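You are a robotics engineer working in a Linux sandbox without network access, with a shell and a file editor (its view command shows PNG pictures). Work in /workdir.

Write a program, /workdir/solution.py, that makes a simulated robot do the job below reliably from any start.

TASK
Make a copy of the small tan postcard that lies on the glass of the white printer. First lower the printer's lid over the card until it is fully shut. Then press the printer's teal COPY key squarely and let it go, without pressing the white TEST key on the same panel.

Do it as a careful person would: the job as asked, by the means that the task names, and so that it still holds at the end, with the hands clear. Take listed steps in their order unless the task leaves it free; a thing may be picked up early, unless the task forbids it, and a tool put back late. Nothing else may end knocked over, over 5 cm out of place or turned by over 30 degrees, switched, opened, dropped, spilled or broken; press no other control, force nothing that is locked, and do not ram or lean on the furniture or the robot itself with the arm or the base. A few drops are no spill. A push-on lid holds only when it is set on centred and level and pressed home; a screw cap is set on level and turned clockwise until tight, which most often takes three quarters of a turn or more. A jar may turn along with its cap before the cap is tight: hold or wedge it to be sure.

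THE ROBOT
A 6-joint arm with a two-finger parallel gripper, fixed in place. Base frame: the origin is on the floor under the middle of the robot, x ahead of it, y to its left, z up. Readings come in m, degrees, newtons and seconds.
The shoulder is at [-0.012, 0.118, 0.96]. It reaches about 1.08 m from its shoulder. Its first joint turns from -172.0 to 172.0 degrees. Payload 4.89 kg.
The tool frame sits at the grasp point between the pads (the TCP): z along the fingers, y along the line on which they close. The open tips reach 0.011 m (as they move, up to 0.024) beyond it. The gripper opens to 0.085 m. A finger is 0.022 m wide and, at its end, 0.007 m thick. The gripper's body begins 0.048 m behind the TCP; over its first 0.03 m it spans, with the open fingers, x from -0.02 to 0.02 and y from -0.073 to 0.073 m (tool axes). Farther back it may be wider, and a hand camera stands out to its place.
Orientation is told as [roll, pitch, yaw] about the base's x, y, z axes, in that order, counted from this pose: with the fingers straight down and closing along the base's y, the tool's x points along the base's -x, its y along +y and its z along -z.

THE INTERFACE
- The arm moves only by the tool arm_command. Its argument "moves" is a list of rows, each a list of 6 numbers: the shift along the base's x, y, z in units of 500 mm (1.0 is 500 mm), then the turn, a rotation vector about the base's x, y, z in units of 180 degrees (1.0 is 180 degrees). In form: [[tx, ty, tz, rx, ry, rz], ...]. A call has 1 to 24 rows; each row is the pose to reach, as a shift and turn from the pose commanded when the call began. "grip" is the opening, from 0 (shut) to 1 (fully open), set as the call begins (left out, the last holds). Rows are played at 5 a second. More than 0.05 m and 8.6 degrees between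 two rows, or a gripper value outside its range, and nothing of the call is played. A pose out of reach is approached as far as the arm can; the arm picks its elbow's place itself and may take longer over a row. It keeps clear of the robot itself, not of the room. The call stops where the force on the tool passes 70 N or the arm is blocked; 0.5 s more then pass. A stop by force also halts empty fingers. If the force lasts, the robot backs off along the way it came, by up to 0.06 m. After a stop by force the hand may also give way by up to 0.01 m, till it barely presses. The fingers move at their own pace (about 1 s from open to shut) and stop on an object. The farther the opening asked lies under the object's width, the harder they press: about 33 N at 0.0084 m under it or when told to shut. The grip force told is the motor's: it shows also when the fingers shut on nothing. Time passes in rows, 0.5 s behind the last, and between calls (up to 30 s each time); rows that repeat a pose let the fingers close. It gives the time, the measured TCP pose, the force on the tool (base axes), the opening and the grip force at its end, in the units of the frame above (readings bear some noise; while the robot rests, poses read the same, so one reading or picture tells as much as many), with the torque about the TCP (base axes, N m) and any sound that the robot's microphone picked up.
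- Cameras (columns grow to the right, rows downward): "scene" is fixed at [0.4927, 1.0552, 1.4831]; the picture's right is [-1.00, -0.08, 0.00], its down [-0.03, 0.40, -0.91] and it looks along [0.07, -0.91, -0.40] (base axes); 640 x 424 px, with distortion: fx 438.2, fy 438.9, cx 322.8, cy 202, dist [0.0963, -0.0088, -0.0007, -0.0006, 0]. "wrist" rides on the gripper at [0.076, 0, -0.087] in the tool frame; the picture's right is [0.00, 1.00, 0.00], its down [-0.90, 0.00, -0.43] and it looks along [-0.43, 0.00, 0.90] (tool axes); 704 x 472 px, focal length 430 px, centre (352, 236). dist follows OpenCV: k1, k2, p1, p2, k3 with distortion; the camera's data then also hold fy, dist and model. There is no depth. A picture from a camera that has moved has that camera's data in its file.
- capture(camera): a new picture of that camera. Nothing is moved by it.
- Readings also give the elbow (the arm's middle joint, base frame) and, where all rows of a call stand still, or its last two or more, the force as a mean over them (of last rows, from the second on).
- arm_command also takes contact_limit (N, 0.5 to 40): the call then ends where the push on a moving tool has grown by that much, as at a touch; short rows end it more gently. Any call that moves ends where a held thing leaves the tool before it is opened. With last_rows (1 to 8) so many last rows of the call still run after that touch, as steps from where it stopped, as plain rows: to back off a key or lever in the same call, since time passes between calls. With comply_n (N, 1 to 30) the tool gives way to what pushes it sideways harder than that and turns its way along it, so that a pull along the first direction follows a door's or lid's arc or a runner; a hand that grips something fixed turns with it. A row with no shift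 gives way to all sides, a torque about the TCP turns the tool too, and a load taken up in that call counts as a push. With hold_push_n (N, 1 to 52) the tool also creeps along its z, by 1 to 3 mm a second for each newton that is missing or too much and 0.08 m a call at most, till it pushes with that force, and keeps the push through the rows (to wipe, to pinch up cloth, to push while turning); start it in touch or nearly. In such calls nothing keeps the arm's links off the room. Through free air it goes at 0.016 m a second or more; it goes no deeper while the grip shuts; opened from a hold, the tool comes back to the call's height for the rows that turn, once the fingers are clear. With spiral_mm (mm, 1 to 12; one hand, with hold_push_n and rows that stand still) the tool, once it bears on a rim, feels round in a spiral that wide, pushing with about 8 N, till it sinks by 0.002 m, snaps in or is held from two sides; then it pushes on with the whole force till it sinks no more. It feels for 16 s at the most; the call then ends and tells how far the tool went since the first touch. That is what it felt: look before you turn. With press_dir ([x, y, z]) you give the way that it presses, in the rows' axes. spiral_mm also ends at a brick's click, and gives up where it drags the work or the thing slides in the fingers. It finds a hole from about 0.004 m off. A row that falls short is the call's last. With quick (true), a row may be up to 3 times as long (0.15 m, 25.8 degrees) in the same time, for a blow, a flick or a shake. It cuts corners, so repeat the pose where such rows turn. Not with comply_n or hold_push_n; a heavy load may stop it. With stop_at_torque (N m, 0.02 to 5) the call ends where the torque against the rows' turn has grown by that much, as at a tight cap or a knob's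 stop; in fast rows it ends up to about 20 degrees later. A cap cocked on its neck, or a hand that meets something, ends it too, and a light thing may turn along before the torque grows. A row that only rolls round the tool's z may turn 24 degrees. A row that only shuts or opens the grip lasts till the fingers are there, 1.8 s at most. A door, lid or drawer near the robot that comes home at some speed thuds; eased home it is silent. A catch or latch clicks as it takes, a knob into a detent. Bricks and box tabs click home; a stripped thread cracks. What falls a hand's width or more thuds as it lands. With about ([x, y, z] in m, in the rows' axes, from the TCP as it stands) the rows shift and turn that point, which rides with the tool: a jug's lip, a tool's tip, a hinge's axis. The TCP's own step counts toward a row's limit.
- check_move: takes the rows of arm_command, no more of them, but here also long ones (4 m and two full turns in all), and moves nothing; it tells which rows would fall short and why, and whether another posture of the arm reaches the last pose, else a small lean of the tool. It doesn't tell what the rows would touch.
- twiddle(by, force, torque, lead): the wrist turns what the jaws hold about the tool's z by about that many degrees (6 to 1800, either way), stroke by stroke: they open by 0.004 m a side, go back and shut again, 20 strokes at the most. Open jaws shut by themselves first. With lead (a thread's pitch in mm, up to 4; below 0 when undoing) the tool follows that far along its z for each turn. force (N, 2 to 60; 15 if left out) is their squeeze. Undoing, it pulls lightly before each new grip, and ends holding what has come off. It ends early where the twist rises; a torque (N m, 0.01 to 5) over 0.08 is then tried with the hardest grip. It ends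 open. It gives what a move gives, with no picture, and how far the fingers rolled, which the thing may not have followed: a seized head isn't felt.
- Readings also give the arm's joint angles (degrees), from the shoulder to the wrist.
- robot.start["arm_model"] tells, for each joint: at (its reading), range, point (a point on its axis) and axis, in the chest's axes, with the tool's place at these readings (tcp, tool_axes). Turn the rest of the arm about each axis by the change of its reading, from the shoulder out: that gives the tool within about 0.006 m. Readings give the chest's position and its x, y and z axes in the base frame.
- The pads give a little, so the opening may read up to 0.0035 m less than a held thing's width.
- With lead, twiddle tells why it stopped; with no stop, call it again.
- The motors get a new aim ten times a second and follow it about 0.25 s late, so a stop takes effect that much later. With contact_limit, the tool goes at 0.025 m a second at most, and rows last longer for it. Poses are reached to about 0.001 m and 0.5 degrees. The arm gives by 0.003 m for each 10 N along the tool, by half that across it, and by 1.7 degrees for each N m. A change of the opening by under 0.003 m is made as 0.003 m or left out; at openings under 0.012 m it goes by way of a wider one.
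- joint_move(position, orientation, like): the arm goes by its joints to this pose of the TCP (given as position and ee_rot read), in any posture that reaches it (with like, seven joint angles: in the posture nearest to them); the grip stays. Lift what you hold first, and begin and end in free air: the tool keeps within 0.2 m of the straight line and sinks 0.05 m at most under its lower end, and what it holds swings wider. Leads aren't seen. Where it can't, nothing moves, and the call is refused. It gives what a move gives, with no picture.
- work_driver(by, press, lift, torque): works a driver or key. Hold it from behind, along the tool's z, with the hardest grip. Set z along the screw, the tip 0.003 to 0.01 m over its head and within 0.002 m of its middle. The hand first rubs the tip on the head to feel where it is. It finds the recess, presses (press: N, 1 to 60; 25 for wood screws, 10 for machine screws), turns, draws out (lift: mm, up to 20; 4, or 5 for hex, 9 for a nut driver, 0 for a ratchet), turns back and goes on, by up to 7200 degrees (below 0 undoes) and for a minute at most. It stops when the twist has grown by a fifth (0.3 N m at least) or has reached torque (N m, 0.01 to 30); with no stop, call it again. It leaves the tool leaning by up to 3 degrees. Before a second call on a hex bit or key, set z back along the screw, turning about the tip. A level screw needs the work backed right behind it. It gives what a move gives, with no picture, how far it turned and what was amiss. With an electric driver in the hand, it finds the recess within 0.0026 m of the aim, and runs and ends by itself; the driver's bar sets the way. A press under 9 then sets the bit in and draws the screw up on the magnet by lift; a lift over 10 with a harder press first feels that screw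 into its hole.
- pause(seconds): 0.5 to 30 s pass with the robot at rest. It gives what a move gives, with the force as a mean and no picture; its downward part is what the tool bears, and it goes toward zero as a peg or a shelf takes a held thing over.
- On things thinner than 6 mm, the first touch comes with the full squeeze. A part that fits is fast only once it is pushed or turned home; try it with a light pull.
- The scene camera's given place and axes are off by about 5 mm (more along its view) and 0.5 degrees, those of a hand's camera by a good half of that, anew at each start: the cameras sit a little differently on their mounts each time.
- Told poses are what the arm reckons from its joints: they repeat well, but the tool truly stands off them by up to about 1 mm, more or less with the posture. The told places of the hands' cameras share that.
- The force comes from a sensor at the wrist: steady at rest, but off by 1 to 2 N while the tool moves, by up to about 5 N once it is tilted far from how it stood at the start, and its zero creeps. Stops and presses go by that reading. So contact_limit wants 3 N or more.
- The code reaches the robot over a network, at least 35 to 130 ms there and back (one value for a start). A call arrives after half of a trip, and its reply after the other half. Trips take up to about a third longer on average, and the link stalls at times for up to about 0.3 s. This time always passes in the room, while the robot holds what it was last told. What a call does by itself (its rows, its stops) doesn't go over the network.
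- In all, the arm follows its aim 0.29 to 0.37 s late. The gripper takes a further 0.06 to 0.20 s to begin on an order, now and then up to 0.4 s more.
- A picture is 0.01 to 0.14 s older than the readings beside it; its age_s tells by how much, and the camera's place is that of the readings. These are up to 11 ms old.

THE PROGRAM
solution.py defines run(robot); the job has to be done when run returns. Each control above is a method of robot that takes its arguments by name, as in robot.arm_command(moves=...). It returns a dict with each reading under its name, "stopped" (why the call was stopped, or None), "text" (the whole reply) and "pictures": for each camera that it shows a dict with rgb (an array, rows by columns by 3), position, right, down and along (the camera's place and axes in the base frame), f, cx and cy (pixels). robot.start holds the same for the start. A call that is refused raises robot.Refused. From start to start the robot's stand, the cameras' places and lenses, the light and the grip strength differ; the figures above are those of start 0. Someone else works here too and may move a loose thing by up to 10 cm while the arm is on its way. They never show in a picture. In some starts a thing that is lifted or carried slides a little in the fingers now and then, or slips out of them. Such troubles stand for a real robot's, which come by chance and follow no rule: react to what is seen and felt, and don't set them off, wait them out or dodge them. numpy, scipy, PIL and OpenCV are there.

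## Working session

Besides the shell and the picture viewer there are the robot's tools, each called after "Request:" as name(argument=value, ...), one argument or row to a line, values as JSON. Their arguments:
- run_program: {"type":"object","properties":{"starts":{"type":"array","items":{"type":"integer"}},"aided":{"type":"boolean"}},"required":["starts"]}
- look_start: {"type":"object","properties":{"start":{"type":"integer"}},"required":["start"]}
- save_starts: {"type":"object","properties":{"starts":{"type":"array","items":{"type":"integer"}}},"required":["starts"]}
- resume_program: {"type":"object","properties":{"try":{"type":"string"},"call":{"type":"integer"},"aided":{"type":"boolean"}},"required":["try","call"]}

Start 0 reads:
t: 0.0
position: [0.2656, 0.2826, 1.2985]
ee_rot: [0.0, -0.1, 0.1]
wrist_force: [0.0, 0.0, 0.0]
torque: [0.0, 0.0, 0.0]
width: 0.0851
finger_force: 0.1
joint angles: [31.5, -17.5, 0.0, 81.0, 63.6, 90.1, 31.4]
elbow: [-0.053, -0.0609, 1.3651]
chest position: [0.0, -0.0001, 0.96]
chest axes: [[1.0, 0.0004, 0.0], [-0.0004, 1.0, 0.0], [0.0, 0.0, 1.0]]
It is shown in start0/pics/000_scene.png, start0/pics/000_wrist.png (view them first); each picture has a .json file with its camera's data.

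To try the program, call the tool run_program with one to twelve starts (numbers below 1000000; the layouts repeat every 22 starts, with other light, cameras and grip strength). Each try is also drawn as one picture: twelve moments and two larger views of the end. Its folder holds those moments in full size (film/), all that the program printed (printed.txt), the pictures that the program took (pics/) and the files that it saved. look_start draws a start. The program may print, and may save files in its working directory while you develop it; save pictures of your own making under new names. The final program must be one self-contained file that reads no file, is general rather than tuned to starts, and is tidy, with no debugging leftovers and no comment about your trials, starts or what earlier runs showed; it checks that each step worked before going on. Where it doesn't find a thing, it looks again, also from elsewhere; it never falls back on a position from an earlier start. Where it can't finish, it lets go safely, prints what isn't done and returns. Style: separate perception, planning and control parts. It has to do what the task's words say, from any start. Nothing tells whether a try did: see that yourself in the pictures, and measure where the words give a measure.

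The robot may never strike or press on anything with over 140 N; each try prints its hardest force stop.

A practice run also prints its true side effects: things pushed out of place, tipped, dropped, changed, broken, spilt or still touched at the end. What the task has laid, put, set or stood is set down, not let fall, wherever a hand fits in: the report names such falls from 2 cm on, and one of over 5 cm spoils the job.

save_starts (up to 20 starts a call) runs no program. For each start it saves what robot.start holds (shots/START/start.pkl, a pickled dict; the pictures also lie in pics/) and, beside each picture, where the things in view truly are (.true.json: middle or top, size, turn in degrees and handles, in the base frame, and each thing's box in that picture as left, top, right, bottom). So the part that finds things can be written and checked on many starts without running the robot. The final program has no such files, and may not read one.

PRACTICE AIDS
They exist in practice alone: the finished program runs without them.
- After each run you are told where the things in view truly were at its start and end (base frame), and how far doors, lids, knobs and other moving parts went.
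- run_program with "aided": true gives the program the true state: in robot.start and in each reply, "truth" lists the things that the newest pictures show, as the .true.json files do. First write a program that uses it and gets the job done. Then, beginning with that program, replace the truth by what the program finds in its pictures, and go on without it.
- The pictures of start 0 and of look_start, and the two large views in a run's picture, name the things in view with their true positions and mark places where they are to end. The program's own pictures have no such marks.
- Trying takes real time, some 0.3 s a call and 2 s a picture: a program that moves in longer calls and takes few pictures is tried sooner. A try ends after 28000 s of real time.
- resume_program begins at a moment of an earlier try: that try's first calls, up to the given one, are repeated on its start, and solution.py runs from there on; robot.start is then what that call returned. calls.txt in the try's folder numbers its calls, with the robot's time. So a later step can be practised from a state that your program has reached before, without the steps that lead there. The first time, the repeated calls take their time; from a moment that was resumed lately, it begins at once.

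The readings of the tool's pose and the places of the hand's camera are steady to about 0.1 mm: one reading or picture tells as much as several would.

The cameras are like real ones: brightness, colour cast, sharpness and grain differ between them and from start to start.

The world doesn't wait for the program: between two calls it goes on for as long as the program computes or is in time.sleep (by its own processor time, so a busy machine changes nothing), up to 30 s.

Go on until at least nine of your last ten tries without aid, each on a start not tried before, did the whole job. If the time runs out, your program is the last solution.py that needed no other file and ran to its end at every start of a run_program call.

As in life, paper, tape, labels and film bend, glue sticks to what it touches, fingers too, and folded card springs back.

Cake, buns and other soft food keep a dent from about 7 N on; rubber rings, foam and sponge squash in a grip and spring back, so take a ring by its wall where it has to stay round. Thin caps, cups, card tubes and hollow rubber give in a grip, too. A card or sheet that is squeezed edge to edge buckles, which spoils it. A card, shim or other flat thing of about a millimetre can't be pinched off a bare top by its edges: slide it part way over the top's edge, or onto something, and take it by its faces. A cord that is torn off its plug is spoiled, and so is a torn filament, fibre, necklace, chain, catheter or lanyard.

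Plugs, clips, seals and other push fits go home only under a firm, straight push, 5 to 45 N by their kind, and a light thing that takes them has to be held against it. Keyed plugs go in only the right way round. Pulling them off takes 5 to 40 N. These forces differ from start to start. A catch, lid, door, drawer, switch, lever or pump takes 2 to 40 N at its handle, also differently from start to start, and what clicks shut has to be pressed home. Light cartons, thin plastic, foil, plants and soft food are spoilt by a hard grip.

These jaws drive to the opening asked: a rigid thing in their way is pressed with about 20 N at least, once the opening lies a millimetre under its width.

```bash
cd /workdir; ls -laR . | head -50; cat start0/pics/*.json; nproc; python3 -c "import cv2, scipy, numpy; print(cv2.__version__, scipy.__version__, numpy.__version__)"; pip list 2>/dev/null
```

```text
.:
total 16
drwxr-xr-x  4 agent agent 4096 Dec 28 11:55 .
drwxr-xr-x 22 root  root  4096 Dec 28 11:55 ..
drwxr-xr-x  2 agent agent 4096 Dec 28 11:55 pics
drwxr-xr-x  3 agent agent 4096 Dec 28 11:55 start0

./pics:
total 8
drwxr-xr-x 2 agent agent 4096 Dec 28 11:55 .
drwxr-xr-x 4 agent agent 4096 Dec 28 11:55 ..

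./start0:
total 12
drwxr-xr-x 3 agent agent 4096 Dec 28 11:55 .
drwxr-xr-x 4 agent agent 4096 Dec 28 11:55 ..
drwxr-xr-x 2 agent agent 4096 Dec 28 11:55 pics

./start0/pics:
total 988
drwxr-xr-x 2 agent agent   4096 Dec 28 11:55 .
drwxr-xr-x 3 agent agent   4096 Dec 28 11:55 ..
-rw-r--r-- 1 agent agent    279 Jan  1  1970 000_scene.json
-rw-r--r-- 1 agent agent 387787 Jan  1  1970 000_scene.png
-rw-r--r-- 1 agent agent    196 Jan  1  1970 000_wrist.json
-rw-r--r-- 1 agent agent 603815 Jan  1  1970 000_wrist.png
{"position": [0.4927, 1.0552, 1.4831], "right": [-0.9967, -0.0814, 0.0], "down": [-0.0328, 0.4022, -0.9149], "along": [0.0744, -0.9119, -0.4036], "f": 438.2, "cx": 322.8, "cy": 202.0, "fy": 438.9, "dist": [0.0963, -0.0088, -0.0007, -0.0006, 0], "model": "radial", "age_s": 0.055}{"position": [0.1886, 0.2821, 1.3848], "right": [-0.0024, 1.0, -0.0004], "down": [0.9013, 0.0024, 0.4332], "along": [0.4332, 0.0007, -0.9013], "f": 430.3, "cx": 352.0, "cy": 236.0, "age_s": 0.024}2
4.12.0 1.16.1 2.3.5
```

View /workdir/start0/pics/000_scene.png

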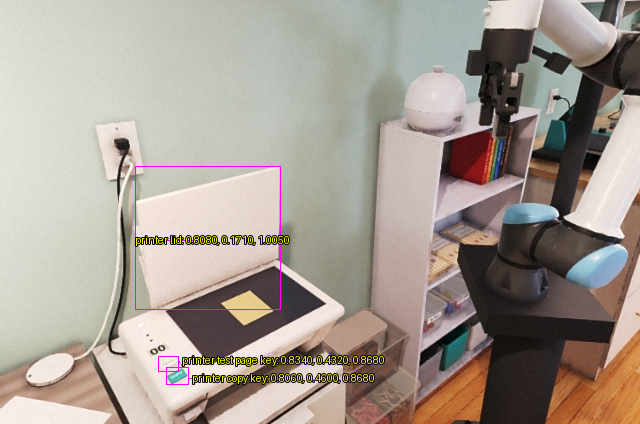

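View /workdir/start0/pics/000_wrist.png

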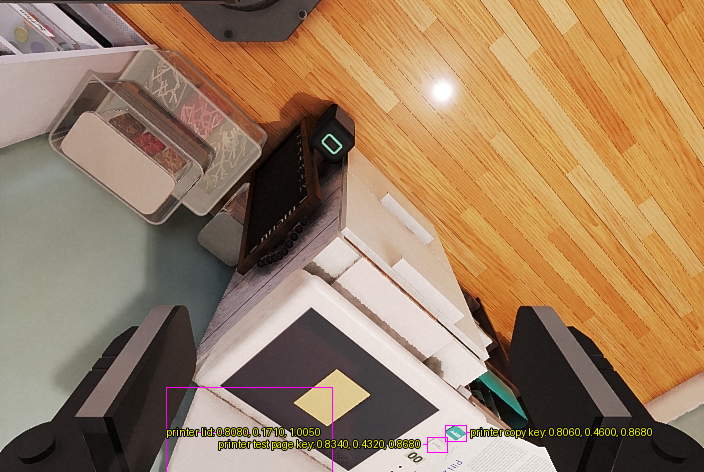

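Request:
save_starts(
  starts=[0,1,2,3,4,5,6,7,8,9,10,11,12,13,14,15,16,17,18,19],
)

```text
shots/0: start.pkl, pics/000_scene.true.json, pics/000_wrist.true.json
shots/1: start.pkl, pics/000_scene.true.json, pics/000_wrist.true.json
shots/2: start.pkl, pics/000_scene.true.json, pics/000_wrist.true.json
shots/3: start.pkl, pics/000_scene.true.json, pics/000_wrist.true.json
shots/4: start.pkl, pics/000_scene.true.json, pics/000_wrist.true.json
shots/5: start.pkl, pics/000_scene.true.json, pics/000_wrist.true.json
shots/6: start.pkl, pics/000_scene.true.json, pics/000_wrist.true.json
shots/7: start.pkl, pics/000_scene.true.json, pics/000_wrist.true.json
shots/8: start.pkl, pics/000_scene.true.json, pics/000_wrist.true.json
shots/9: start.pkl, pics/000_scene.true.json, pics/000_wrist.true.json
shots/10: start.pkl, pics/000_scene.true.json, pics/000_wrist.true.json
shots/11: start.pkl, pics/000_scene.true.json, pics/000_wrist.true.json
shots/12: start.pkl, pics/000_scene.true.json, pics/000_wrist.true.json
shots/13: start.pkl, pics/000_scene.true.json, pics/000_wrist.true.json
shots/14: start.pkl, pics/000_scene.true.json, pics/000_wrist.true.json
shots/15: start.pkl, pics/000_scene.true.json, pics/000_wrist.true.json
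shots/16: start.pkl, pics/000_scene.true.json, pics/000_wrist.true.json
shots/17: start.pkl, pics/000_scene.true.json, pics/000_wrist.true.json
shots/18: start.pkl, pics/000_scene.true.json, pics/000_wrist.true.json
shots/19: start.pkl, pics/000_scene.true.json, pics/000_wrist.true.json
```

Request:
save_starts(
  starts=[20,21,22,23,24,25,26,27,28,29,30,31,32,33,34,35,36,37,38,39],
)

```text
shots/20: start.pkl, pics/000_scene.true.json, pics/000_wrist.true.json
shots/21: start.pkl, pics/000_scene.true.json, pics/000_wrist.true.json
shots/22: start.pkl, pics/000_scene.true.json, pics/000_wrist.true.json
shots/23: start.pkl, pics/000_scene.true.json, pics/000_wrist.true.json
shots/24: start.pkl, pics/000_scene.true.json, pics/000_wrist.true.json
shots/25: start.pkl, pics/000_scene.true.json, pics/000_wrist.true.json
shots/26: start.pkl, pics/000_scene.true.json, pics/000_wrist.true.json
shots/27: start.pkl, pics/000_scene.true.json, pics/000_wrist.true.json
shots/28: start.pkl, pics/000_scene.true.json, pics/000_wrist.true.json
shots/29: start.pkl, pics/000_scene.true.json, pics/000_wrist.true.json
shots/30: start.pkl, pics/000_scene.true.json, pics/000_wrist.true.json
shots/31: start.pkl, pics/000_scene.true.json, pics/000_wrist.true.json
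shots/32: start.pkl, pics/000_scene.true.json, pics/000_wrist.true.json
shots/33: start.pkl, pics/000_scene.true.json, pics/000_wrist.true.json
shots/34: start.pkl, pics/000_scene.true.json, pics/000_wrist.true.json
shots/35: start.pkl, pics/000_scene.true.json, pics/000_wrist.true.json
shots/36: start.pkl, pics/000_scene.true.json, pics/000_wrist.true.json
shots/37: start.pkl, pics/000_scene.true.json, pics/000_wrist.true.json
shots/38: start.pkl, pics/000_scene.true.json, pics/000_wrist.true.json
shots/39: start.pkl, pics/000_scene.true.json, pics/000_wrist.true.json
```

```bash
cd /workdir; cat shots/0/pics/000_scene.true.json; echo; cat shots/0/pics/000_wrist.true.json; echo; python3 -c "
import pickle
s=pickle.load(open('shots/0/start.pkl','rb'))
for k,v in s.items():
    if k=='pictures':
        for c,p in v.items(): print(c,{a:(b if a!='rgb' else b.shape) for a,b in p.items()})
    else: print(k,':',v)
"
python3 - <<'E'
import json,pickle
for i in range(40):
    s=pickle.load(open(f'/workdir/shots/{i}/start.pkl','rb'))
    t=json.load(open(f'/workdir/shots/{i}/pics/000_scene.true.json'))
    print(i,s['position'],s['ee_rot'],s['pictures']['scene']['position'])
    print('    ',json.dumps(t))
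E
```

```text
{"time_s": 0.0, "things": [{"name": "printer lid", "centre": [0.808, 0.171, 1.005], "handles": [[0.803, 0.181, 1.136]], "moves": "turns", "axis": [0.71, 0.71, 0.0], "pivot": [0.839, 0.186, 0.875], "now": 85.0, "shut_open": [0.0, 85.0], "box": [135, 166, 280, 309]}, {"name": "printer copy key", "centre": [0.806, 0.46, 0.868], "handles": [[0.806, 0.46, 0.87]], "moves": "slides", "axis": [0.0, 0.0, -1.0], "now": -0.0, "shut_open": [0.0, 0.002], "box": [166, 367, 188, 384]}, {"name": "printer test page key", "centre": [0.834, 0.432, 0.868], "handles": [[0.834, 0.432, 0.87]], "moves": "slides", "axis": [0.0, 0.0, -1.0], "now": -0.0, "shut_open": [0.0, 0.002], "box": [158, 356, 178, 371]}]}
{"time_s": 0.0, "things": [{"name": "printer lid", "centre": [0.808, 0.171, 1.005], "handles": [[0.803, 0.181, 1.136]], "moves": "turns", "axis": [0.71, 0.71, 0.0], "pivot": [0.839, 0.186, 0.875], "now": 85.0, "shut_open": [0.0, 85.0], "box": [166, 387, 332, 472]}, {"name": "printer copy key", "centre": [0.806, 0.46, 0.868], "handles": [[0.806, 0.46, 0.87]], "moves": "slides", "axis": [0.0, 0.0, -1.0], "now": -0.0, "shut_open": [0.0, 0.002], "box": [445, 425, 466, 441]}, {"name": "printer test page key", "centre": [0.834, 0.432, 0.868], "handles": [[0.834, 0.432, 0.87]], "moves": "slides", "axis": [0.0, 0.0, -1.0], "now": -0.0, "shut_open": [0.0, 0.002], "box": [427, 437, 447, 452]}]}
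stopped : None
text : t: 0.0
position: [0.2656, 0.2826, 1.2985]
ee_rot: [0.0, -0.1, 0.1]
wrist_force: [0.0, 0.0, 0.0]
torque: [0.0, 0.0, 0.0]
width: 0.0851
finger_force: 0.1
joint angles: [31.5, -17.5, 0.0, 81.0, 63.6, 90.1, 31.4]
elbow: [-0.053, -0.0609, 1.3651]
chest position: [0.0, -0.0001, 0.96]
chest axes: [[1.0, 0.0004, 0.0], [-0.0004, 1.0, 0.0], [0.0, 0.0, 1.0]]
t : 0.0
position : [0.2656, 0.2826, 1.2985]
ee_rot : [0.0, -0.1, 0.1]
wrist_force : [0.0, 0.0, 0.0]
torque : [0.0, 0.0, 0.0]
width : 0.0851
finger_force : 0.1
joint angles : [31.5, -17.5, 0.0, 81.0, 63.6, 90.1, 31.4]
elbow : [-0.053, -0.0609, 1.3651]
chest position : [0.0, -0.0001, 0.96]
chest axes : [[1.0, 0.0004, 0.0], [-0.0004, 1.0, 0.0], [0.0, 0.0, 1.0]]
scene {'position': array([0.4927, 1.0552, 1.4831]), 'right': array([-0.9967, -0.0814,  0.    ]), 'down': array([-0.0328,  0.4022, -0.9149]), 'along': array([ 0.0744, -0.9119, -0.4036]), 'f': 438.2, 'cx': 322.8, 'cy': 202.0, 'fy': 438.9, 'dist': array([ 0.0963, -0.0088, -0.0007, -0.0006,  0.    ]), 'model': 'radial', 'age_s': 0.055, 'rgb': (424, 640, 3)}
wrist {'position': array([0.1886, 0.2821, 1.3848]), 'right': array([-2.4e-03,  1.0e+00, -4.0e-04]), 'down': array([0.9013, 0.0024, 0.4332]), 'along': array([ 4.332e-01,  7.000e-04, -9.013e-01]), 'f': 430.3, 'cx': 352.0, 'cy': 236.0, 'age_s': 0.024, 'rgb': (472, 704, 3)}
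arm_model : {'at': [31.47, -17.54, 0.0, 81.02, 63.59, 90.1, 31.36], 'range': [[-170.0, 170.0], [-95.0, 112.0], [0.0, 0.0], [2.0, 164.0], [-66.0, 273.0], [-170.0, 170.0], [-175.0, 175.0]], 'point': [[0.06, 0.0, 0.0], [-0.012, 0.1177, 0.0], [-0.012, 0.1177, 0.0], [-0.0529, -0.0609, 0.4052], [0.2462, 0.1222, 0.5803], [0.1799, 0.2305, 0.5803], [0.2655, 0.2827, 0.4805]], 'axis': [[0.0, 0.0, 1.0], [-0.522, 0.8529, 0.0], [0.0, 0.0, 0.0], [-0.522, 0.8529, 0.0], [0.522, -0.8529, 0.0], [-0.8529, -0.522, -0.0019], [0.0025, -0.0004, -1.0]], 'slides': [False, False, False, False, False, False, False], 'tcp': [0.2658, 0.2826, 0.3384], 'tool_axes': [[-1.0, -0.0018, -0.0025], [-0.0018, 1.0, -0.0004], [0.0025, -0.0004, -1.0]]}
0 [0.2656, 0.2826, 1.2985] [0.0, -0.1, 0.1] [0.4927 1.0552 1.4831]
     {"time_s": 0.0, "things": [{"name": "printer lid", "centre": [0.808, 0.171, 1.005], "handles": [[0.803, 0.181, 1.136]], "moves": "turns", "axis": [0.71, 0.71, 0.0], "pivot": [0.839, 0.186, 0.875], "now": 85.0, "shut_open": [0.0, 85.0], "box": [135, 166, 280, 309]}, {"name": "printer copy key", "centre": [0.806, 0.46, 0.868], "handles": [[0.806, 0.46, 0.87]], "moves": "slides", "axis": [0.0, 0.0, -1.0], "now": -0.0, "shut_open": [0.0, 0.002], "box": [166, 367, 188, 384]}, {"name": "printer test page key", "centre": [0.834, 0.432, 0.868], "handles": [[0.834, 0.432, 0.87]], "moves": "slides", "axis": [0.0, 0.0, -1.0], "now": -0.0, "shut_open": [0.0, 0.002], "box": [158, 356, 178, 371]}]}
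1 [0.3011, 0.2447, 1.3412] [0.0, 0.0, 0.1] [0.5804 1.0642 1.291 ]
     {"time_s": 0.0, "things": [{"name": "printer lid", "centre": [0.773, 0.136, 1.005], "handles": [[0.767, 0.145, 1.136]], "moves": "turns", "axis": [0.71, 0.71, 0.0], "pivot": [0.804, 0.151, 0.875], "now": 85.0, "shut_open": [0.0, 85.0], "box": [146, 173, 284, 320]}, {"name": "printer copy key", "centre": [0.771, 0.425, 0.868], "handles": [[0.771, 0.425, 0.87]], "moves": "slides", "axis": [0.0, 0.0, -1.0], "now": -0.0, "shut_open": [0.0, 0.002], "box": [182, 366, 207, 382]}, {"name": "printer test page key", "centre": [0.799, 0.396, 0.868], "handles": [[0.799, 0.396, 0.87]], "moves": "slides", "axis": [0.0, 0.0, -1.0], "now": -0.0, "shut_open": [0.0, 0.002], "box": [170, 358, 193, 371]}]}
2 [0.3102, 0.2328, 1.298] [0.0, 0.0, 0.0] [0.3616 0.9556 1.4376]
     {"time_s": 0.0, "things": [{"name": "printer lid", "centre": [0.808, 0.1, 1.005], "handles": [[0.803, 0.11, 1.136]], "moves": "turns", "axis": [0.71, 0.71, 0.0], "pivot": [0.839, 0.116, 0.875], "now": 85.0, "shut_open": [0.0, 85.0], "box": [185, 180, 339, 313]}, {"name": "printer copy key", "centre": [0.806, 0.389, 0.868], "handles": [[0.806, 0.389, 0.87]], "moves": "slides", "axis": [0.0, 0.0, -1.0], "now": -0.0, "shut_open": [0.0, 0.002], "box": [186, 374, 206, 389]}, {"name": "printer test page key", "centre": [0.834, 0.361, 0.868], "handles": [[0.834, 0.361, 0.87]], "moves": "slides", "axis": [0.0, 0.0, -1.0], "now": -0.0, "shut_open": [0.0, 0.002], "box": [183, 362, 202, 373]}]}
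3 [0.3861, -0.0389, 1.2983] [-0.1, 0.0, 0.1] [-0.1467  0.608   1.3837]
     {"time_s": 0.0, "things": [{"name": "printer lid", "centre": [0.808, 0.171, 1.005], "handles": [[0.803, 0.181, 1.136]], "moves": "turns", "axis": [0.71, 0.71, 0.0], "pivot": [0.839, 0.186, 0.875], "now": 85.0, "shut_open": [0.0, 85.0], "box": [188, 194, 363, 339]}, {"name": "printer copy key", "centre": [0.806, 0.46, 0.868], "handles": [[0.806, 0.46, 0.87]], "moves": "slides", "axis": [0.0, 0.0, -1.0], "now": -0.0, "shut_open": [0.0, 0.002], "box": [110, 368, 134, 378]}, {"name": "printer test page key", "centre": [0.834, 0.432, 0.868], "handles": [[0.834, 0.432, 0.87]], "moves": "slides", "axis": [0.0, 0.0, -1.0], "now": -0.0, "shut_open": [0.0, 0.002], "box": [125, 356, 147, 366]}]}
4 [0.3712, 0.114, 1.3569] [0.0, 0.1, 0.0] [0.0328 0.7123 1.4797]
     {"time_s": 0.0, "things": [{"name": "printer lid", "centre": [0.773, 0.136, 1.005], "handles": [[0.767, 0.145, 1.136]], "moves": "turns", "axis": [0.71, 0.71, 0.0], "pivot": [0.804, 0.151, 0.875], "now": 85.0, "shut_open": [0.0, 85.0], "box": [202, 190, 376, 308]}, {"name": "printer copy key", "centre": [0.771, 0.425, 0.868], "handles": [[0.771, 0.425, 0.87]], "moves": "slides", "axis": [0.0, 0.0, -1.0], "now": -0.0, "shut_open": [0.0, 0.002], "box": [153, 368, 174, 378]}, {"name": "printer test page key", "centre": [0.799, 0.396, 0.868], "handles": [[0.799, 0.396, 0.87]], "moves": "slides", "axis": [0.0, 0.0, -1.0], "now": -0.0, "shut_open": [0.0, 0.002], "box": [162, 354, 181, 363]}]}
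5 [0.2457, 0.3614, 1.3352] [0.0, 0.0, 0.0] [-0.0059  0.8725  1.3159]
     {"time_s": 0.0, "things": [{"name": "printer lid", "centre": [0.808, 0.1, 1.005], "handles": [[0.803, 0.11, 1.136]], "moves": "turns", "axis": [0.71, 0.71, 0.0], "pivot": [0.839, 0.116, 0.875], "now": 85.0, "shut_open": [0.0, 85.0], "box": [186, 194, 362, 324]}, {"name": "printer copy key", "centre": [0.806, 0.389, 0.868], "handles": [[0.806, 0.389, 0.87]], "moves": "slides", "axis": [0.0, 0.0, -1.0], "now": -0.0, "shut_open": [0.0, 0.002], "box": [137, 372, 159, 381]}, {"name": "printer test page key", "centre": [0.834, 0.361, 0.868], "handles": [[0.834, 0.361, 0.87]], "moves": "slides", "axis": [0.0, 0.0, -1.0], "now": -0.0, "shut_open": [0.0, 0.002], "box": [144, 362, 165, 369]}]}
6 [0.2214, 0.3184, 1.365] [0.1, 0.0, -0.2] [0.0664 0.9546 1.4311]
     {"time_s": 0.0, "things": [{"name": "printer lid", "centre": [0.808, 0.171, 1.005], "handles": [[0.803, 0.181, 1.136]], "moves": "turns", "axis": [0.71, 0.71, 0.0], "pivot": [0.839, 0.186, 0.875], "now": 85.0, "shut_open": [0.0, 85.0], "box": [209, 190, 380, 312]}, {"name": "printer copy key", "centre": [0.806, 0.46, 0.868], "handles": [[0.806, 0.46, 0.87]], "moves": "slides", "axis": [0.0, 0.0, -1.0], "now": -0.0, "shut_open": [0.0, 0.002], "box": [172, 369, 193, 380]}, {"name": "printer test page key", "centre": [0.834, 0.432, 0.868], "handles": [[0.834, 0.432, 0.87]], "moves": "slides", "axis": [0.0, 0.0, -1.0], "now": -0.0, "shut_open": [0.0, 0.002], "box": [177, 357, 195, 365]}]}
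7 [0.3641, 0.1345, 1.2984] [-0.1, 0.0, -0.2] [-0.3759  0.6792  1.5825]
     {"time_s": 0.0, "things": [{"name": "printer lid", "centre": [0.773, 0.135, 1.005], "handles": [[0.767, 0.145, 1.136]], "moves": "turns", "axis": [0.71, 0.71, 0.0], "pivot": [0.804, 0.151, 0.875], "now": 85.0, "shut_open": [0.0, 85.0], "box": [265, 194, 403, 314]}, {"name": "printer copy key", "centre": [0.771, 0.424, 0.868], "handles": [[0.771, 0.424, 0.87]], "moves": "slides", "axis": [0.0, 0.0, -1.0], "now": -0.0, "shut_open": [0.0, 0.002], "box": [209, 327, 225, 336]}, {"name": "printer test page key", "centre": [0.799, 0.396, 0.868], "handles": [[0.799, 0.396, 0.87]], "moves": "slides", "axis": [0.0, 0.0, -1.0], "now": -0.0, "shut_open": [0.0, 0.002], "box": [219, 319, 234, 326]}]}
8 [0.3696, 0.1184, 1.2981] [0.0, 0.0, 0.0] [1.1493 0.8323 1.3073]
     {"time_s": 0.0, "things": [{"name": "printer lid", "centre": [0.808, 0.1, 1.005], "handles": [[0.803, 0.109, 1.136]], "moves": "turns", "axis": [0.71, 0.71, 0.0], "pivot": [0.839, 0.115, 0.875], "now": 85.0, "shut_open": [0.0, 85.0], "box": [208, 169, 269, 343]}, {"name": "printer copy key", "centre": [0.806, 0.389, 0.868], "handles": [[0.806, 0.389, 0.87]], "moves": "slides", "axis": [0.0, 0.0, -1.0], "now": -0.0, "shut_open": [0.0, 0.002], "box": [318, 361, 334, 376]}, {"name": "printer test page key", "centre": [0.834, 0.361, 0.868], "handles": [[0.834, 0.361, 0.87]], "moves": "slides", "axis": [0.0, 0.0, -1.0], "now": -0.0, "shut_open": [0.0, 0.002], "box": [295, 360, 309, 374]}]}
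9 [0.3838, 0.0566, 1.2979] [0.0, 0.0, 0.1] [0.7344 1.0111 1.4823]
     {"time_s": 0.0, "things": [{"name": "printer lid", "centre": [0.808, 0.171, 1.005], "handles": [[0.803, 0.181, 1.136]], "moves": "turns", "axis": [0.71, 0.71, 0.0], "pivot": [0.839, 0.186, 0.875], "now": 85.0, "shut_open": [0.0, 85.0], "box": [174, 161, 293, 315]}, {"name": "printer copy key", "centre": [0.806, 0.46, 0.868], "handles": [[0.806, 0.46, 0.87]], "moves": "slides", "axis": [0.0, 0.0, -1.0], "now": -0.0, "shut_open": [0.0, 0.002], "box": [236, 367, 256, 385]}, {"name": "printer test page key", "centre": [0.834, 0.432, 0.868], "handles": [[0.834, 0.432, 0.87]], "moves": "slides", "axis": [0.0, 0.0, -1.0], "now": -0.0, "shut_open": [0.0, 0.002], "box": [221, 358, 240, 373]}]}
10 [0.3879, -0.0156, 1.2981] [-0.1, 0.0, 0.0] [-0.0566  0.7326  1.3186]
     {"time_s": 0.0, "things": [{"name": "printer lid", "centre": [0.773, 0.135, 1.005], "handles": [[0.767, 0.145, 1.136]], "moves": "turns", "axis": [0.71, 0.71, 0.0], "pivot": [0.804, 0.151, 0.875], "now": 85.0, "shut_open": [0.0, 85.0], "box": [191, 198, 367, 330]}, {"name": "printer copy key", "centre": [0.771, 0.424, 0.868], "handles": [[0.771, 0.424, 0.87]], "moves": "slides", "axis": [0.0, 0.0, -1.0], "now": -0.0, "shut_open": [0.0, 0.002], "box": [126, 376, 150, 386]}, {"name": "printer test page key", "centre": [0.799, 0.396, 0.868], "handles": [[0.799, 0.396, 0.87]], "moves": "slides", "axis": [0.0, 0.0, -1.0], "now": -0.0, "shut_open": [0.0, 0.002], "box": [137, 365, 159, 373]}]}
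11 [0.4461, -0.1416, 1.2979] [0.0, 0.0, 0.1] [-0.0923  1.1233  1.4   ]
     {"time_s": 0.0, "things": [{"name": "printer lid", "centre": [0.808, 0.1, 1.005], "handles": [[0.803, 0.11, 1.136]], "moves": "turns", "axis": [0.71, 0.71, 0.0], "pivot": [0.839, 0.116, 0.875], "now": 85.0, "shut_open": [0.0, 85.0], "box": [209, 190, 351, 300]}, {"name": "printer copy key", "centre": [0.806, 0.389, 0.868], "handles": [[0.806, 0.389, 0.87]], "moves": "slides", "axis": [0.0, 0.0, -1.0], "now": -0.0, "shut_open": [0.0, 0.002], "box": [184, 338, 199, 345]}, {"name": "printer test page key", "centre": [0.834, 0.361, 0.868], "handles": [[0.834, 0.361, 0.87]], "moves": "slides", "axis": [0.0, 0.0, -1.0], "now": -0.0, "shut_open": [0.0, 0.002], "box": [185, 330, 201, 336]}, {"name": "diffuser dome", "centre": [0.257, -0.464, 1.257], "size": [0.184, 0.184, 0.122], "yaw": -135.0, "tilt": 0, "foot_top_z": [1.196, 1.318], "box": [554, 126, 578, 163]}, {"name": "scent diffuser", "centre": [0.257, -0.464, 1.161], "size": [0.188, 0.183, 0.071], "yaw": -135.0, "tilt": 0, "foot_top_z": [1.125, 1.196], "box": [554, 159, 575, 188]}]}
12 [0.3761, -0.0963, 1.3575] [0.1, 0.0, 0.1] [0.0921 0.9185 1.3318]
     {"time_s": 0.0, "things": [{"name": "printer lid", "centre": [0.808, 0.171, 1.005], "handles": [[0.803, 0.181, 1.136]], "moves": "turns", "axis": [0.71, 0.71, 0.0], "pivot": [0.839, 0.186, 0.875], "now": 85.0, "shut_open": [0.0, 85.0], "box": [167, 182, 337, 310]}, {"name": "printer copy key", "centre": [0.806, 0.46, 0.868], "handles": [[0.806, 0.46, 0.87]], "moves": "slides", "axis": [0.0, 0.0, -1.0], "now": -0.0, "shut_open": [0.0, 0.002], "box": [127, 364, 149, 374]}, {"name": "printer test page key", "centre": [0.834, 0.432, 0.868], "handles": [[0.834, 0.432, 0.87]], "moves": "slides", "axis":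 [0.0, 0.0, -1.0], "now": -0.0, "shut_open": [0.0, 0.002], "box": [132, 352, 153, 361]}, {"name": "diffuser dome", "centre": [0.257, -0.394, 1.257], "size": [0.184, 0.184, 0.122], "yaw": -135.0, "tilt": 0, "foot_top_z": [1.196, 1.318], "box": [567, 87, 670, 152]}, {"name": "scent diffuser power switch", "centre": [0.192, -0.321, 1.172], "handles": [[0.192, -0.32, 1.171]], "moves": "slides", "axis": [-0.71, -0.71, 0.0], "now": 0.0, "shut_open": [0.0, 0.012], "box": [641, 160, 651, 168]}, {"name": "scent diffuser", "centre": [0.257, -0.394, 1.161], "size": [0.188, 0.183, 0.071], "yaw": -135.0, "tilt": 0, "foot_top_z": [1.125, 1.196], "box": [567, 144, 669, 183]}]}
13 [0.3014, 0.2438, 1.3243] [0.0, -0.1, 0.0] [0.7487 1.0516 1.2937]
     {"time_s": 0.0, "things": [{"name": "printer lid", "centre": [0.773, 0.136, 1.005], "handles": [[0.767, 0.145, 1.136]], "moves": "turns", "axis": [0.71, 0.71, 0.0], "pivot": [0.804, 0.151, 0.875], "now": 85.0, "shut_open": [0.0, 85.0], "box": [144, 168, 267, 323]}, {"name": "printer copy key", "centre": [0.771, 0.425, 0.868], "handles": [[0.771, 0.425, 0.87]], "moves": "slides", "axis": [0.0, 0.0, -1.0], "now": -0.0, "shut_open": [0.0, 0.002], "box": [206, 362, 230, 378]}, {"name": "printer test page key", "centre": [0.799, 0.396, 0.868], "handles": [[0.799, 0.396, 0.87]], "moves": "slides", "axis": [0.0, 0.0, -1.0], "now": -0.0, "shut_open": [0.0, 0.002], "box": [190, 355, 212, 370]}]}
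< truncated lines 57-72 >
...oves": "slides", "axis": [0.0, 0.0, -1.0], "now": -0.0, "shut_open": [0.0, 0.002], "box": [219, 364, 239, 379]}]}
22 [0.2629, 0.2857, 1.2987] [0.0, -0.1, 0.1] [-0.0366  0.7237  1.4712]
     {"time_s": 0.0, "things": [{"name": "printer lid", "centre": [0.808, 0.171, 1.005], "handles": [[0.803, 0.181, 1.136]], "moves": "turns", "axis": [0.71, 0.71, 0.0], "pivot": [0.839, 0.186, 0.875], "now": 85.0, "shut_open": [0.0, 85.0], "box": [198, 189, 374, 319]}, {"name": "printer copy key", "centre": [0.806, 0.46, 0.868], "handles": [[0.806, 0.46, 0.87]], "moves": "slides", "axis": [0.0, 0.0, -1.0], "now": -0.0, "shut_open": [0.0, 0.002], "box": [139, 365, 161, 376]}, {"name": "printer test page key", "centre": [0.834, 0.432, 0.868], "handles": [[0.834, 0.432, 0.87]], "moves": "slides", "axis": [0.0, 0.0, -1.0], "now": -0.0, "shut_open": [0.0, 0.002], "box": [150, 353, 170, 362]}]}
23 [0.3585, 0.1483, 1.298] [-0.1, -0.1, 0.1] [0.6232 1.0184 1.3864]
     {"time_s": 0.0, "things": [{"name": "printer lid", "centre": [0.773, 0.136, 1.005], "handles": [[0.767, 0.145, 1.136]], "moves": "turns", "axis": [0.71, 0.71, 0.0], "pivot": [0.804, 0.151, 0.875], "now": 85.0, "shut_open": [0.0, 85.0], "box": [167, 164, 297, 312]}, {"name": "printer copy key", "centre": [0.771, 0.425, 0.868], "handles": [[0.771, 0.425, 0.87]], "moves": "slides", "axis": [0.0, 0.0, -1.0], "now": -0.0, "shut_open": [0.0, 0.002], "box": [211, 364, 234, 381]}, {"name": "printer test page key", "centre": [0.799, 0.396, 0.868], "handles": [[0.799, 0.396, 0.87]], "moves": "slides", "axis": [0.0, 0.0, -1.0], "now": -0.0, "shut_open": [0.0, 0.002], "box": [199, 354, 219, 369]}]}
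24 [0.1799, 0.343, 1.3315] [0.1, 0.0, 0.1] [0.5968 1.1346 1.3884]
     {"time_s": 0.0, "things": [{"name": "printer lid", "centre": [0.808, 0.1, 1.005], "handles": [[0.803, 0.11, 1.136]], "moves": "turns", "axis": [0.71, 0.71, 0.0], "pivot": [0.839, 0.116, 0.875], "now": 85.0, "shut_open": [0.0, 85.0], "box": [82, 169, 227, 327]}, {"name": "printer copy key", "centre": [0.806, 0.389, 0.868], "handles": [[0.806, 0.389, 0.87]], "moves": "slides", "axis": [0.0, 0.0, -1.0], "now": -0.0, "shut_open": [0.0, 0.002], "box": [132, 373, 156, 388]}, {"name": "printer test page key", "centre": [0.834, 0.361, 0.868], "handles": [[0.834, 0.361, 0.87]], "moves": "slides", "axis": [0.0, 0.0, -1.0], "now": -0.0, "shut_open": [0.0, 0.002], "box": [119, 364, 141, 379]}]}
25 [0.3873, 0.0292, 1.336] [0.0, 0.0, 0.1] [0.094  0.8933 1.2897]
     {"time_s": 0.0, "things": [{"name": "printer lid", "centre": [0.808, 0.171, 1.005], "handles": [[0.803, 0.181, 1.136]], "moves": "turns", "axis": [0.71, 0.71, 0.0], "pivot": [0.839, 0.186, 0.875], "now": 85.0, "shut_open": [0.0, 85.0], "box": [178, 192, 350, 322]}, {"name": "printer copy key", "centre": [0.806, 0.46, 0.868], "handles": [[0.806, 0.46, 0.87]], "moves": "slides", "axis": [0.0, 0.0, -1.0], "now": -0.0, "shut_open": [0.0, 0.002], "box": [132, 373, 154, 383]}, {"name": "printer test page key", "centre": [0.834, 0.432, 0.868], "handles": [[0.834, 0.432, 0.87]], "moves": "slides", "axis": [0.0, 0.0, -1.0], "now": -0.0, "shut_open": [0.0, 0.002], "box": [138, 362, 159, 370]}]}
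26 [0.194, 0.3359, 1.2975] [-0.1, 0.0, 0.1] [0.6456 1.1308 1.2747]
     {"time_s": 0.0, "things": [{"name": "printer lid", "centre": [0.773, 0.136, 1.005], "handles": [[0.767, 0.145, 1.136]], "moves": "turns", "axis": [0.71, 0.71, 0.0], "pivot": [0.804, 0.151, 0.875], "now": 85.0, "shut_open": [0.0, 85.0], "box": [108, 173, 245, 328]}, {"name": "printer copy key", "centre": [0.771, 0.425, 0.868], "handles": [[0.771, 0.425, 0.87]], "moves": "slides", "axis": [0.0, 0.0, -1.0], "now": -0.0, "shut_open": [0.0, 0.002], "box": [159, 366, 184, 380]}, {"name": "printer test page key", "centre": [0.799, 0.396, 0.868], "handles": [[0.799, 0.396, 0.87]], "moves": "slides", "axis": [0.0, 0.0, -1.0], "now": -0.0, "shut_open": [0.0, 0.002], "box": [144, 359, 168, 372]}]}
27 [0.3879, -0.0073, 1.368] [0.0, 0.0, 0.0] [0.2535 0.8821 1.4372]
     {"time_s": 0.0, "things": [{"name": "printer lid", "centre": [0.808, 0.1, 1.005], "handles": [[0.803, 0.11, 1.136]], "moves": "turns", "axis": [0.71, 0.71, 0.0], "pivot": [0.839, 0.116, 0.875], "now": 85.0, "shut_open": [0.0, 85.0], "box": [194, 180, 357, 307]}, {"name": "printer copy key", "centre": [0.806, 0.389, 0.868], "handles": [[0.806, 0.389, 0.87]], "moves": "slides", "axis": [0.0, 0.0, -1.0], "now": -0.0, "shut_open": [0.0, 0.002], "box": [178, 371, 196, 384]}, {"name": "printer test page key", "centre": [0.834, 0.361, 0.868], "handles": [[0.834, 0.361, 0.87]], "moves": "slides", "axis": [0.0, 0.0, -1.0], "now": -0.0, "shut_open": [0.0, 0.002], "box": [178, 357, 196, 368]}]}
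28 [0.4125, 0.1444, 1.3542] [0.0, 0.1, 0.0] [0.9626 0.9906 1.3819]
     {"time_s": 0.0, "things": [{"name": "printer lid", "centre": [0.808, 0.171, 1.005], "handles": [[0.803, 0.18, 1.136]], "moves": "turns", "axis": [0.71, 0.71, 0.0], "pivot": [0.839, 0.186, 0.875], "now": 85.0, "shut_open": [0.0, 85.0], "box": [183, 168, 279, 338]}, {"name": "printer copy key", "centre": [0.806, 0.46, 0.868], "handles": [[0.806, 0.46, 0.87]], "moves": "slides", "axis": [0.0, 0.0, -1.0], "now": -0.0, "shut_open": [0.0, 0.002], "box": [272, 375, 292, 393]}, {"name": "printer test page key", "centre": [0.834, 0.431, 0.868], "handles": [[0.834, 0.431, 0.87]], "moves": "slides", "axis": [0.0, 0.0, -1.0], "now": -0.0, "shut_open": [0.0, 0.002], "box": [252, 369, 271, 385]}]}
29 [0.3461, 0.1752, 1.3453] [0.1, 0.0, 0.1] [1.1458 0.8198 1.3896]
     {"time_s": 0.0, "things": [{"name": "printer lid", "centre": [0.773, 0.136, 1.005], "handles": [[0.767, 0.145, 1.136]], "moves": "turns", "axis": [0.71, 0.71, 0.0], "pivot": [0.804, 0.151, 0.875], "now": 85.0, "shut_open": [0.0, 85.0], "box": [224, 168, 271, 347]}, {"name": "printer copy key", "centre": [0.771, 0.425, 0.868], "handles": [[0.771, 0.425, 0.87]], "moves": "slides", "axis": [0.0, 0.0, -1.0], "now": -0.0, "shut_open": [0.0, 0.002], "box": [333, 362, 347, 377]}, {"name": "printer test page key", "centre": [0.799, 0.396, 0.868], "handles": [[0.799, 0.396, 0.87]], "moves": "slides", "axis": [0.0, 0.0, -1.0], "now": -0.0, "shut_open": [0.0, 0.002], "box": [312, 361, 324, 375]}]}
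30 [0.3503, 0.1658, 1.3584] [0.1, -0.1, 0.2] [1.0469 0.9081 1.2956]
     {"time_s": 0.0, "things": [{"name": "printer lid", "centre": [0.808, 0.1, 1.005], "handles": [[0.803, 0.11, 1.136]], "moves": "turns", "axis": [0.71, 0.71, 0.0], "pivot": [0.839, 0.116, 0.875], "now": 85.0, "shut_open": [0.0, 85.0], "box": [184, 169, 267, 335]}, {"name": "printer copy key", "centre": [0.806, 0.389, 0.868], "handles": [[0.806, 0.389, 0.87]], "moves": "slides", "axis": [0.0, 0.0, -1.0], "now": -0.0, "shut_open": [0.0, 0.002], "box": [280, 362, 299, 377]}, {"name": "printer test page key", "centre": [0.834, 0.361, 0.868], "handles": [[0.834, 0.361, 0.87]], "moves": "slides", "axis": [0.0, 0.0, -1.0], "now": -0.0, "shut_open": [0.0, 0.002], "box": [258, 358, 276, 373]}]}
31 [0.2881, 0.2603, 1.3413] [0.0, 0.0, 0.0] [0.5584 1.0741 1.414 ]
     {"time_s": 0.0, "things": [{"name": "printer lid", "centre": [0.808, 0.171, 1.005], "handles": [[0.803, 0.181, 1.136]], "moves": "turns", "axis": [0.71, 0.71, 0.0], "pivot": [0.839, 0.186, 0.875], "now": 85.0, "shut_open": [0.0, 85.0], "box": [141, 169, 281, 316]}, {"name": "printer copy key", "centre": [0.806, 0.46, 0.868], "handles": [[0.806, 0.46, 0.87]], "moves": "slides", "axis": [0.0, 0.0, -1.0], "now": -0.0, "shut_open": [0.0, 0.002], "box": [179, 370, 201, 386]}, {"name": "printer test page key", "centre": [0.834, 0.432, 0.868], "handles": [[0.834, 0.432, 0.87]], "moves": "slides", "axis": [0.0, 0.0, -1.0], "now": -0.0, "shut_open": [0.0, 0.002], "box": [169, 360, 190, 374]}]}
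32 [0.2305, 0.312, 1.3303] [0.0, 0.0, 0.0] [0.7211 1.0726 1.4132]
     {"time_s": 0.0, "things": [{"name": "printer lid", "centre": [0.773, 0.136, 1.005], "handles": [[0.767, 0.145, 1.136]], "moves": "turns", "axis": [0.71, 0.71, 0.0], "pivot": [0.804, 0.151, 0.875], "now": 85.0, "shut_open": [0.0, 85.0], "box": [120, 166, 245, 325]}, {"name": "printer copy key", "centre": [0.771, 0.425, 0.868], "handles": [[0.771, 0.425, 0.87]], "moves": "slides", "axis": [0.0, 0.0, -1.0], "now": -0.0, "shut_open": [0.0, 0.002], "box": [186, 367, 209, 384]}, {"name": "printer test page key", "centre": [0.799, 0.396, 0.868], "handles": [[0.799, 0.396, 0.87]], "moves": "slides", "axis": [0.0, 0.0, -1.0], "now": -0.0, "shut_open": [0.0, 0.002], "box": [170, 361, 191, 376]}]}
33 [0.3201, 0.3068, 1.298] [0.1, 0.0, 0.1] [0.9263 1.0097 1.3113]
     {"time_s": 0.0, "things": [{"name": "printer lid", "centre": [0.808, 0.1, 1.005], "handles": [[0.803, 0.11, 1.136]], "moves": "turns", "axis": [0.71, 0.71, 0.0], "pivot": [0.839, 0.116, 0.875], "now": 85.0, "shut_open": [0.0, 85.0], "box": [143, 170, 248, 332]}, {"name": "printer copy key", "centre": [0.806, 0.389, 0.868], "handles": [[0.806, 0.389, 0.87]], "moves": "slides", "axis": [0.0, 0.0, -1.0], "now": -0.0, "shut_open": [0.0, 0.002], "box": [227, 363, 248, 378]}, {"name": "printer test page key", "centre": [0.834, 0.361, 0.868], "handles": [[0.834, 0.361, 0.87]], "moves": "slides", "axis": [0.0, 0.0, -1.0], "now": -0.0, "shut_open": [0.0, 0.002], "box": [207, 358, 227, 373]}]}
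34 [0.4358, -0.0821, 1.3184] [0.0, 0.0, 0.1] [1.0627 0.9009 1.4332]
     {"time_s": 0.0, "things": [{"name": "printer lid", "centre": [0.808, 0.171, 1.005], "handles": [[0.803, 0.181, 1.136]], "moves": "turns", "axis": [0.71, 0.71, 0.0], "pivot": [0.839, 0.186, 0.875], "now": 85.0, "shut_open": [0.0, 85.0], "box": [210, 163, 279, 336]}, {"name": "printer copy key", "centre": [0.806, 0.46, 0.868], "handles": [[0.806, 0.46, 0.87]], "moves": "slides", "axis": [0.0, 0.0, -1.0], "now": -0.0, "shut_open": [0.0, 0.002], "box": [309, 363, 325, 380]}, {"name": "printer test page key", "centre": [0.834, 0.432, 0.868], "handles": [[0.834, 0.432, 0.87]], "moves": "slides", "axis": [0.0, 0.0, -1.0], "now": -0.0, "shut_open": [0.0, 0.002], "box": [289, 360, 304, 376]}, {"name": "diffuser dome", "centre": [0.257, -0.394, 1.257], "size": [0.184, 0.184, 0.122], "yaw": -135.0, "tilt": 0, "foot_top_z": [1.196, 1.318], "box": [301, 68, 348, 105]}, {"name": "scent diffuser", "centre": [0.257, -0.394, 1.161], "size": [0.188, 0.183, 0.071], "yaw": -135.0, "tilt": 0, "foot_top_z": [1.125, 1.196], "box": [301, 102, 348, 122]}]}
35 [0.3844, -0.0586, 1.3479] [-0.1, 0.1, 0.1] [0.1225 0.8352 1.5024]
     {"time_s": 0.0, "things": [{"name": "printer lid", "centre": [0.773, 0.136, 1.005], "handles": [[0.767, 0.145, 1.136]], "moves": "turns", "axis": [0.71, 0.71, 0.0], "pivot": [0.804, 0.151, 0.875], "now": 85.0, "shut_open": [0.0, 85.0], "box": [174, 178, 343, 298]}, {"name": "printer copy key", "centre": [0.771, 0.425, 0.868], "handles": [[0.771, 0.425, 0.87]], "moves": "slides", "axis": [0.0, 0.0, -1.0], "now": -0.0, "shut_open": [0.0, 0.002], "box": [150, 365, 169, 378]}, {"name": "printer test page key", "centre": [0.799, 0.396, 0.868], "handles": [[0.799, 0.396, 0.87]], "moves": "slides", "axis":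 [0.0, 0.0, -1.0], "now": -0.0, "shut_open": [0.0, 0.002], "box": [154, 351, 172, 361]}, {"name": "scent diffuser power switch", "centre": [0.157, -0.356, 1.172], "handles": [[0.156, -0.355, 1.171]], "moves": "slides", "axis": [-0.71, -0.71, 0.0], "now": 0.0, "shut_open": [0.0, 0.012], "box": [645, 152, 655, 160]}, {"name": "diffuser dome", "centre": [0.221, -0.429, 1.257], "size": [0.184, 0.184, 0.122], "yaw": -135.0, "tilt": 0, "foot_top_z": [1.196, 1.318], "box": [571, 72, 672, 145]}, {"name": "scent diffuser", "centre": [0.221, -0.429, 1.161], "size": [0.188, 0.183, 0.071], "yaw": -135.0, "tilt": 0, "foot_top_z": [1.125, 1.196], "box": [571, 127, 670, 172]}]}
36 [0.3696, 0.1171, 1.3229] [0.0, 0.1, 0.0] [1.0108 0.913  1.3373]
     {"time_s": 0.0, "things": [{"name": "printer lid", "centre": [0.808, 0.1, 1.005], "handles": [[0.803, 0.11, 1.136]], "moves": "turns", "axis": [0.71, 0.71, 0.0], "pivot": [0.839, 0.116, 0.875], "now": 85.0, "shut_open": [0.0, 85.0], "box": [184, 166, 271, 333]}, {"name": "printer copy key", "centre": [0.806, 0.389, 0.868], "handles": [[0.806, 0.389, 0.87]], "moves": "slides", "axis": [0.0, 0.0, -1.0], "now": -0.0, "shut_open": [0.0, 0.002], "box": [277, 363, 297, 380]}, {"name": "printer test page key", "centre": [0.834, 0.361, 0.868], "handles": [[0.834, 0.361, 0.87]], "moves": "slides", "axis": [0.0, 0.0, -1.0], "now": -0.0, "shut_open": [0.0, 0.002], "box": [257, 359, 274, 374]}]}
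37 [0.2101, 0.3259, 1.3418] [-0.1, 0.2, -0.1] [0.4822 1.1353 1.2871]
     {"time_s": 0.0, "things": [{"name": "printer lid", "centre": [0.773, 0.136, 1.005], "handles": [[0.767, 0.145, 1.136]], "moves": "turns", "axis": [0.71, 0.71, 0.0], "pivot": [0.804, 0.151, 0.875], "now": 85.0, "shut_open": [0.0, 85.0], "box": [107, 179, 261, 330]}, {"name": "printer copy key", "centre": [0.771, 0.425, 0.868], "handles": [[0.771, 0.425, 0.87]], "moves": "slides", "axis": [0.0, 0.0, -1.0], "now": -0.0, "shut_open": [0.0, 0.002], "box": [134, 376, 159, 391]}, {"name": "printer test page key", "centre": [0.799, 0.396, 0.868], "handles": [[0.799, 0.396, 0.87]], "moves": "slides", "axis": [0.0, 0.0, -1.0], "now": -0.0, "shut_open": [0.0, 0.002], "box": [124, 368, 148, 380]}]}
38 [0.2267, 0.3148, 1.3328] [0.0, 0.0, 0.0] [1.0195 1.0044 1.2783]
     {"time_s": 0.0, "things": [{"name": "printer lid", "centre": [0.808, 0.1, 1.005], "handles": [[0.803, 0.11, 1.136]], "moves": "turns", "axis": [0.71, 0.71, 0.0], "pivot": [0.839, 0.116, 0.875], "now": 85.0, "shut_open": [0.0, 85.0], "box": [127, 176, 225, 347]}, {"name": "printer copy key", "centre": [0.806, 0.389, 0.868], "handles": [[0.806, 0.389, 0.87]], "moves": "slides", "axis": [0.0, 0.0, -1.0], "now": -0.0, "shut_open": [0.0, 0.002], "box": [224, 369, 246, 384]}, {"name": "printer test page key", "centre": [0.834, 0.361, 0.868], "handles": [[0.834, 0.361, 0.87]], "moves": "slides", "axis": [0.0, 0.0, -1.0], "now": -0.0, "shut_open": [0.0, 0.002], "box": [203, 366, 222, 380]}]}
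39 [0.1684, 0.3492, 1.2987] [0.1, -0.1, 0.1] [0.3367 1.1    1.4006]
     {"time_s": 0.0, "things": [{"name": "printer lid", "centre": [0.773, 0.136, 1.005], "handles": [[0.767, 0.145, 1.136]], "moves": "turns", "axis": [0.71, 0.71, 0.0], "pivot": [0.804, 0.151, 0.875], "now": 85.0, "shut_open": [0.0, 85.0], "box": [181, 169, 335, 308]}, {"name": "printer copy key", "centre": [0.771, 0.425, 0.868], "handles": [[0.771, 0.425, 0.87]], "moves": "slides", "axis": [0.0, 0.0, -1.0], "now": -0.0, "shut_open": [0.0, 0.002], "box": [191, 363, 211, 377]}, {"name": "printer test page key", "centre": [0.799, 0.396, 0.868], "handles": [[0.799, 0.396, 0.87]], "moves": "slides", "axis": [0.0, 0.0, -1.0], "now": -0.0, "shut_open": [0.0, 0.002], "box": [186, 352, 205, 364]}]}
```

```bash
cd /workdir; mkdir -p dev; python3 - <<'E'
import pickle,cv2,numpy as np
for cam in ['scene','wrist']:
  for part in range(2):
    ims=[]
    for i in range(part*12,part*12+12):
        s=pickle.load(open(f'/workdir/shots/{i}/start.pkl','rb'))
        im=np.ascontiguousarray(s['pictures'][cam]['rgb'][:,:,::-1])
        im=cv2.resize(im,(600,400),interpolation=cv2.INTER_AREA)
        cv2.putText(im,str(i),(10,30),0,1,(0,0,255),2)
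        ims.append(im)
    m=np.vstack([np.hstack(ims[r*3:r*3+3]) for r in range(4)])
    cv2.imwrite(f'dev/m_{cam}{part}.png',m)
E
```

```text
(no output)
```

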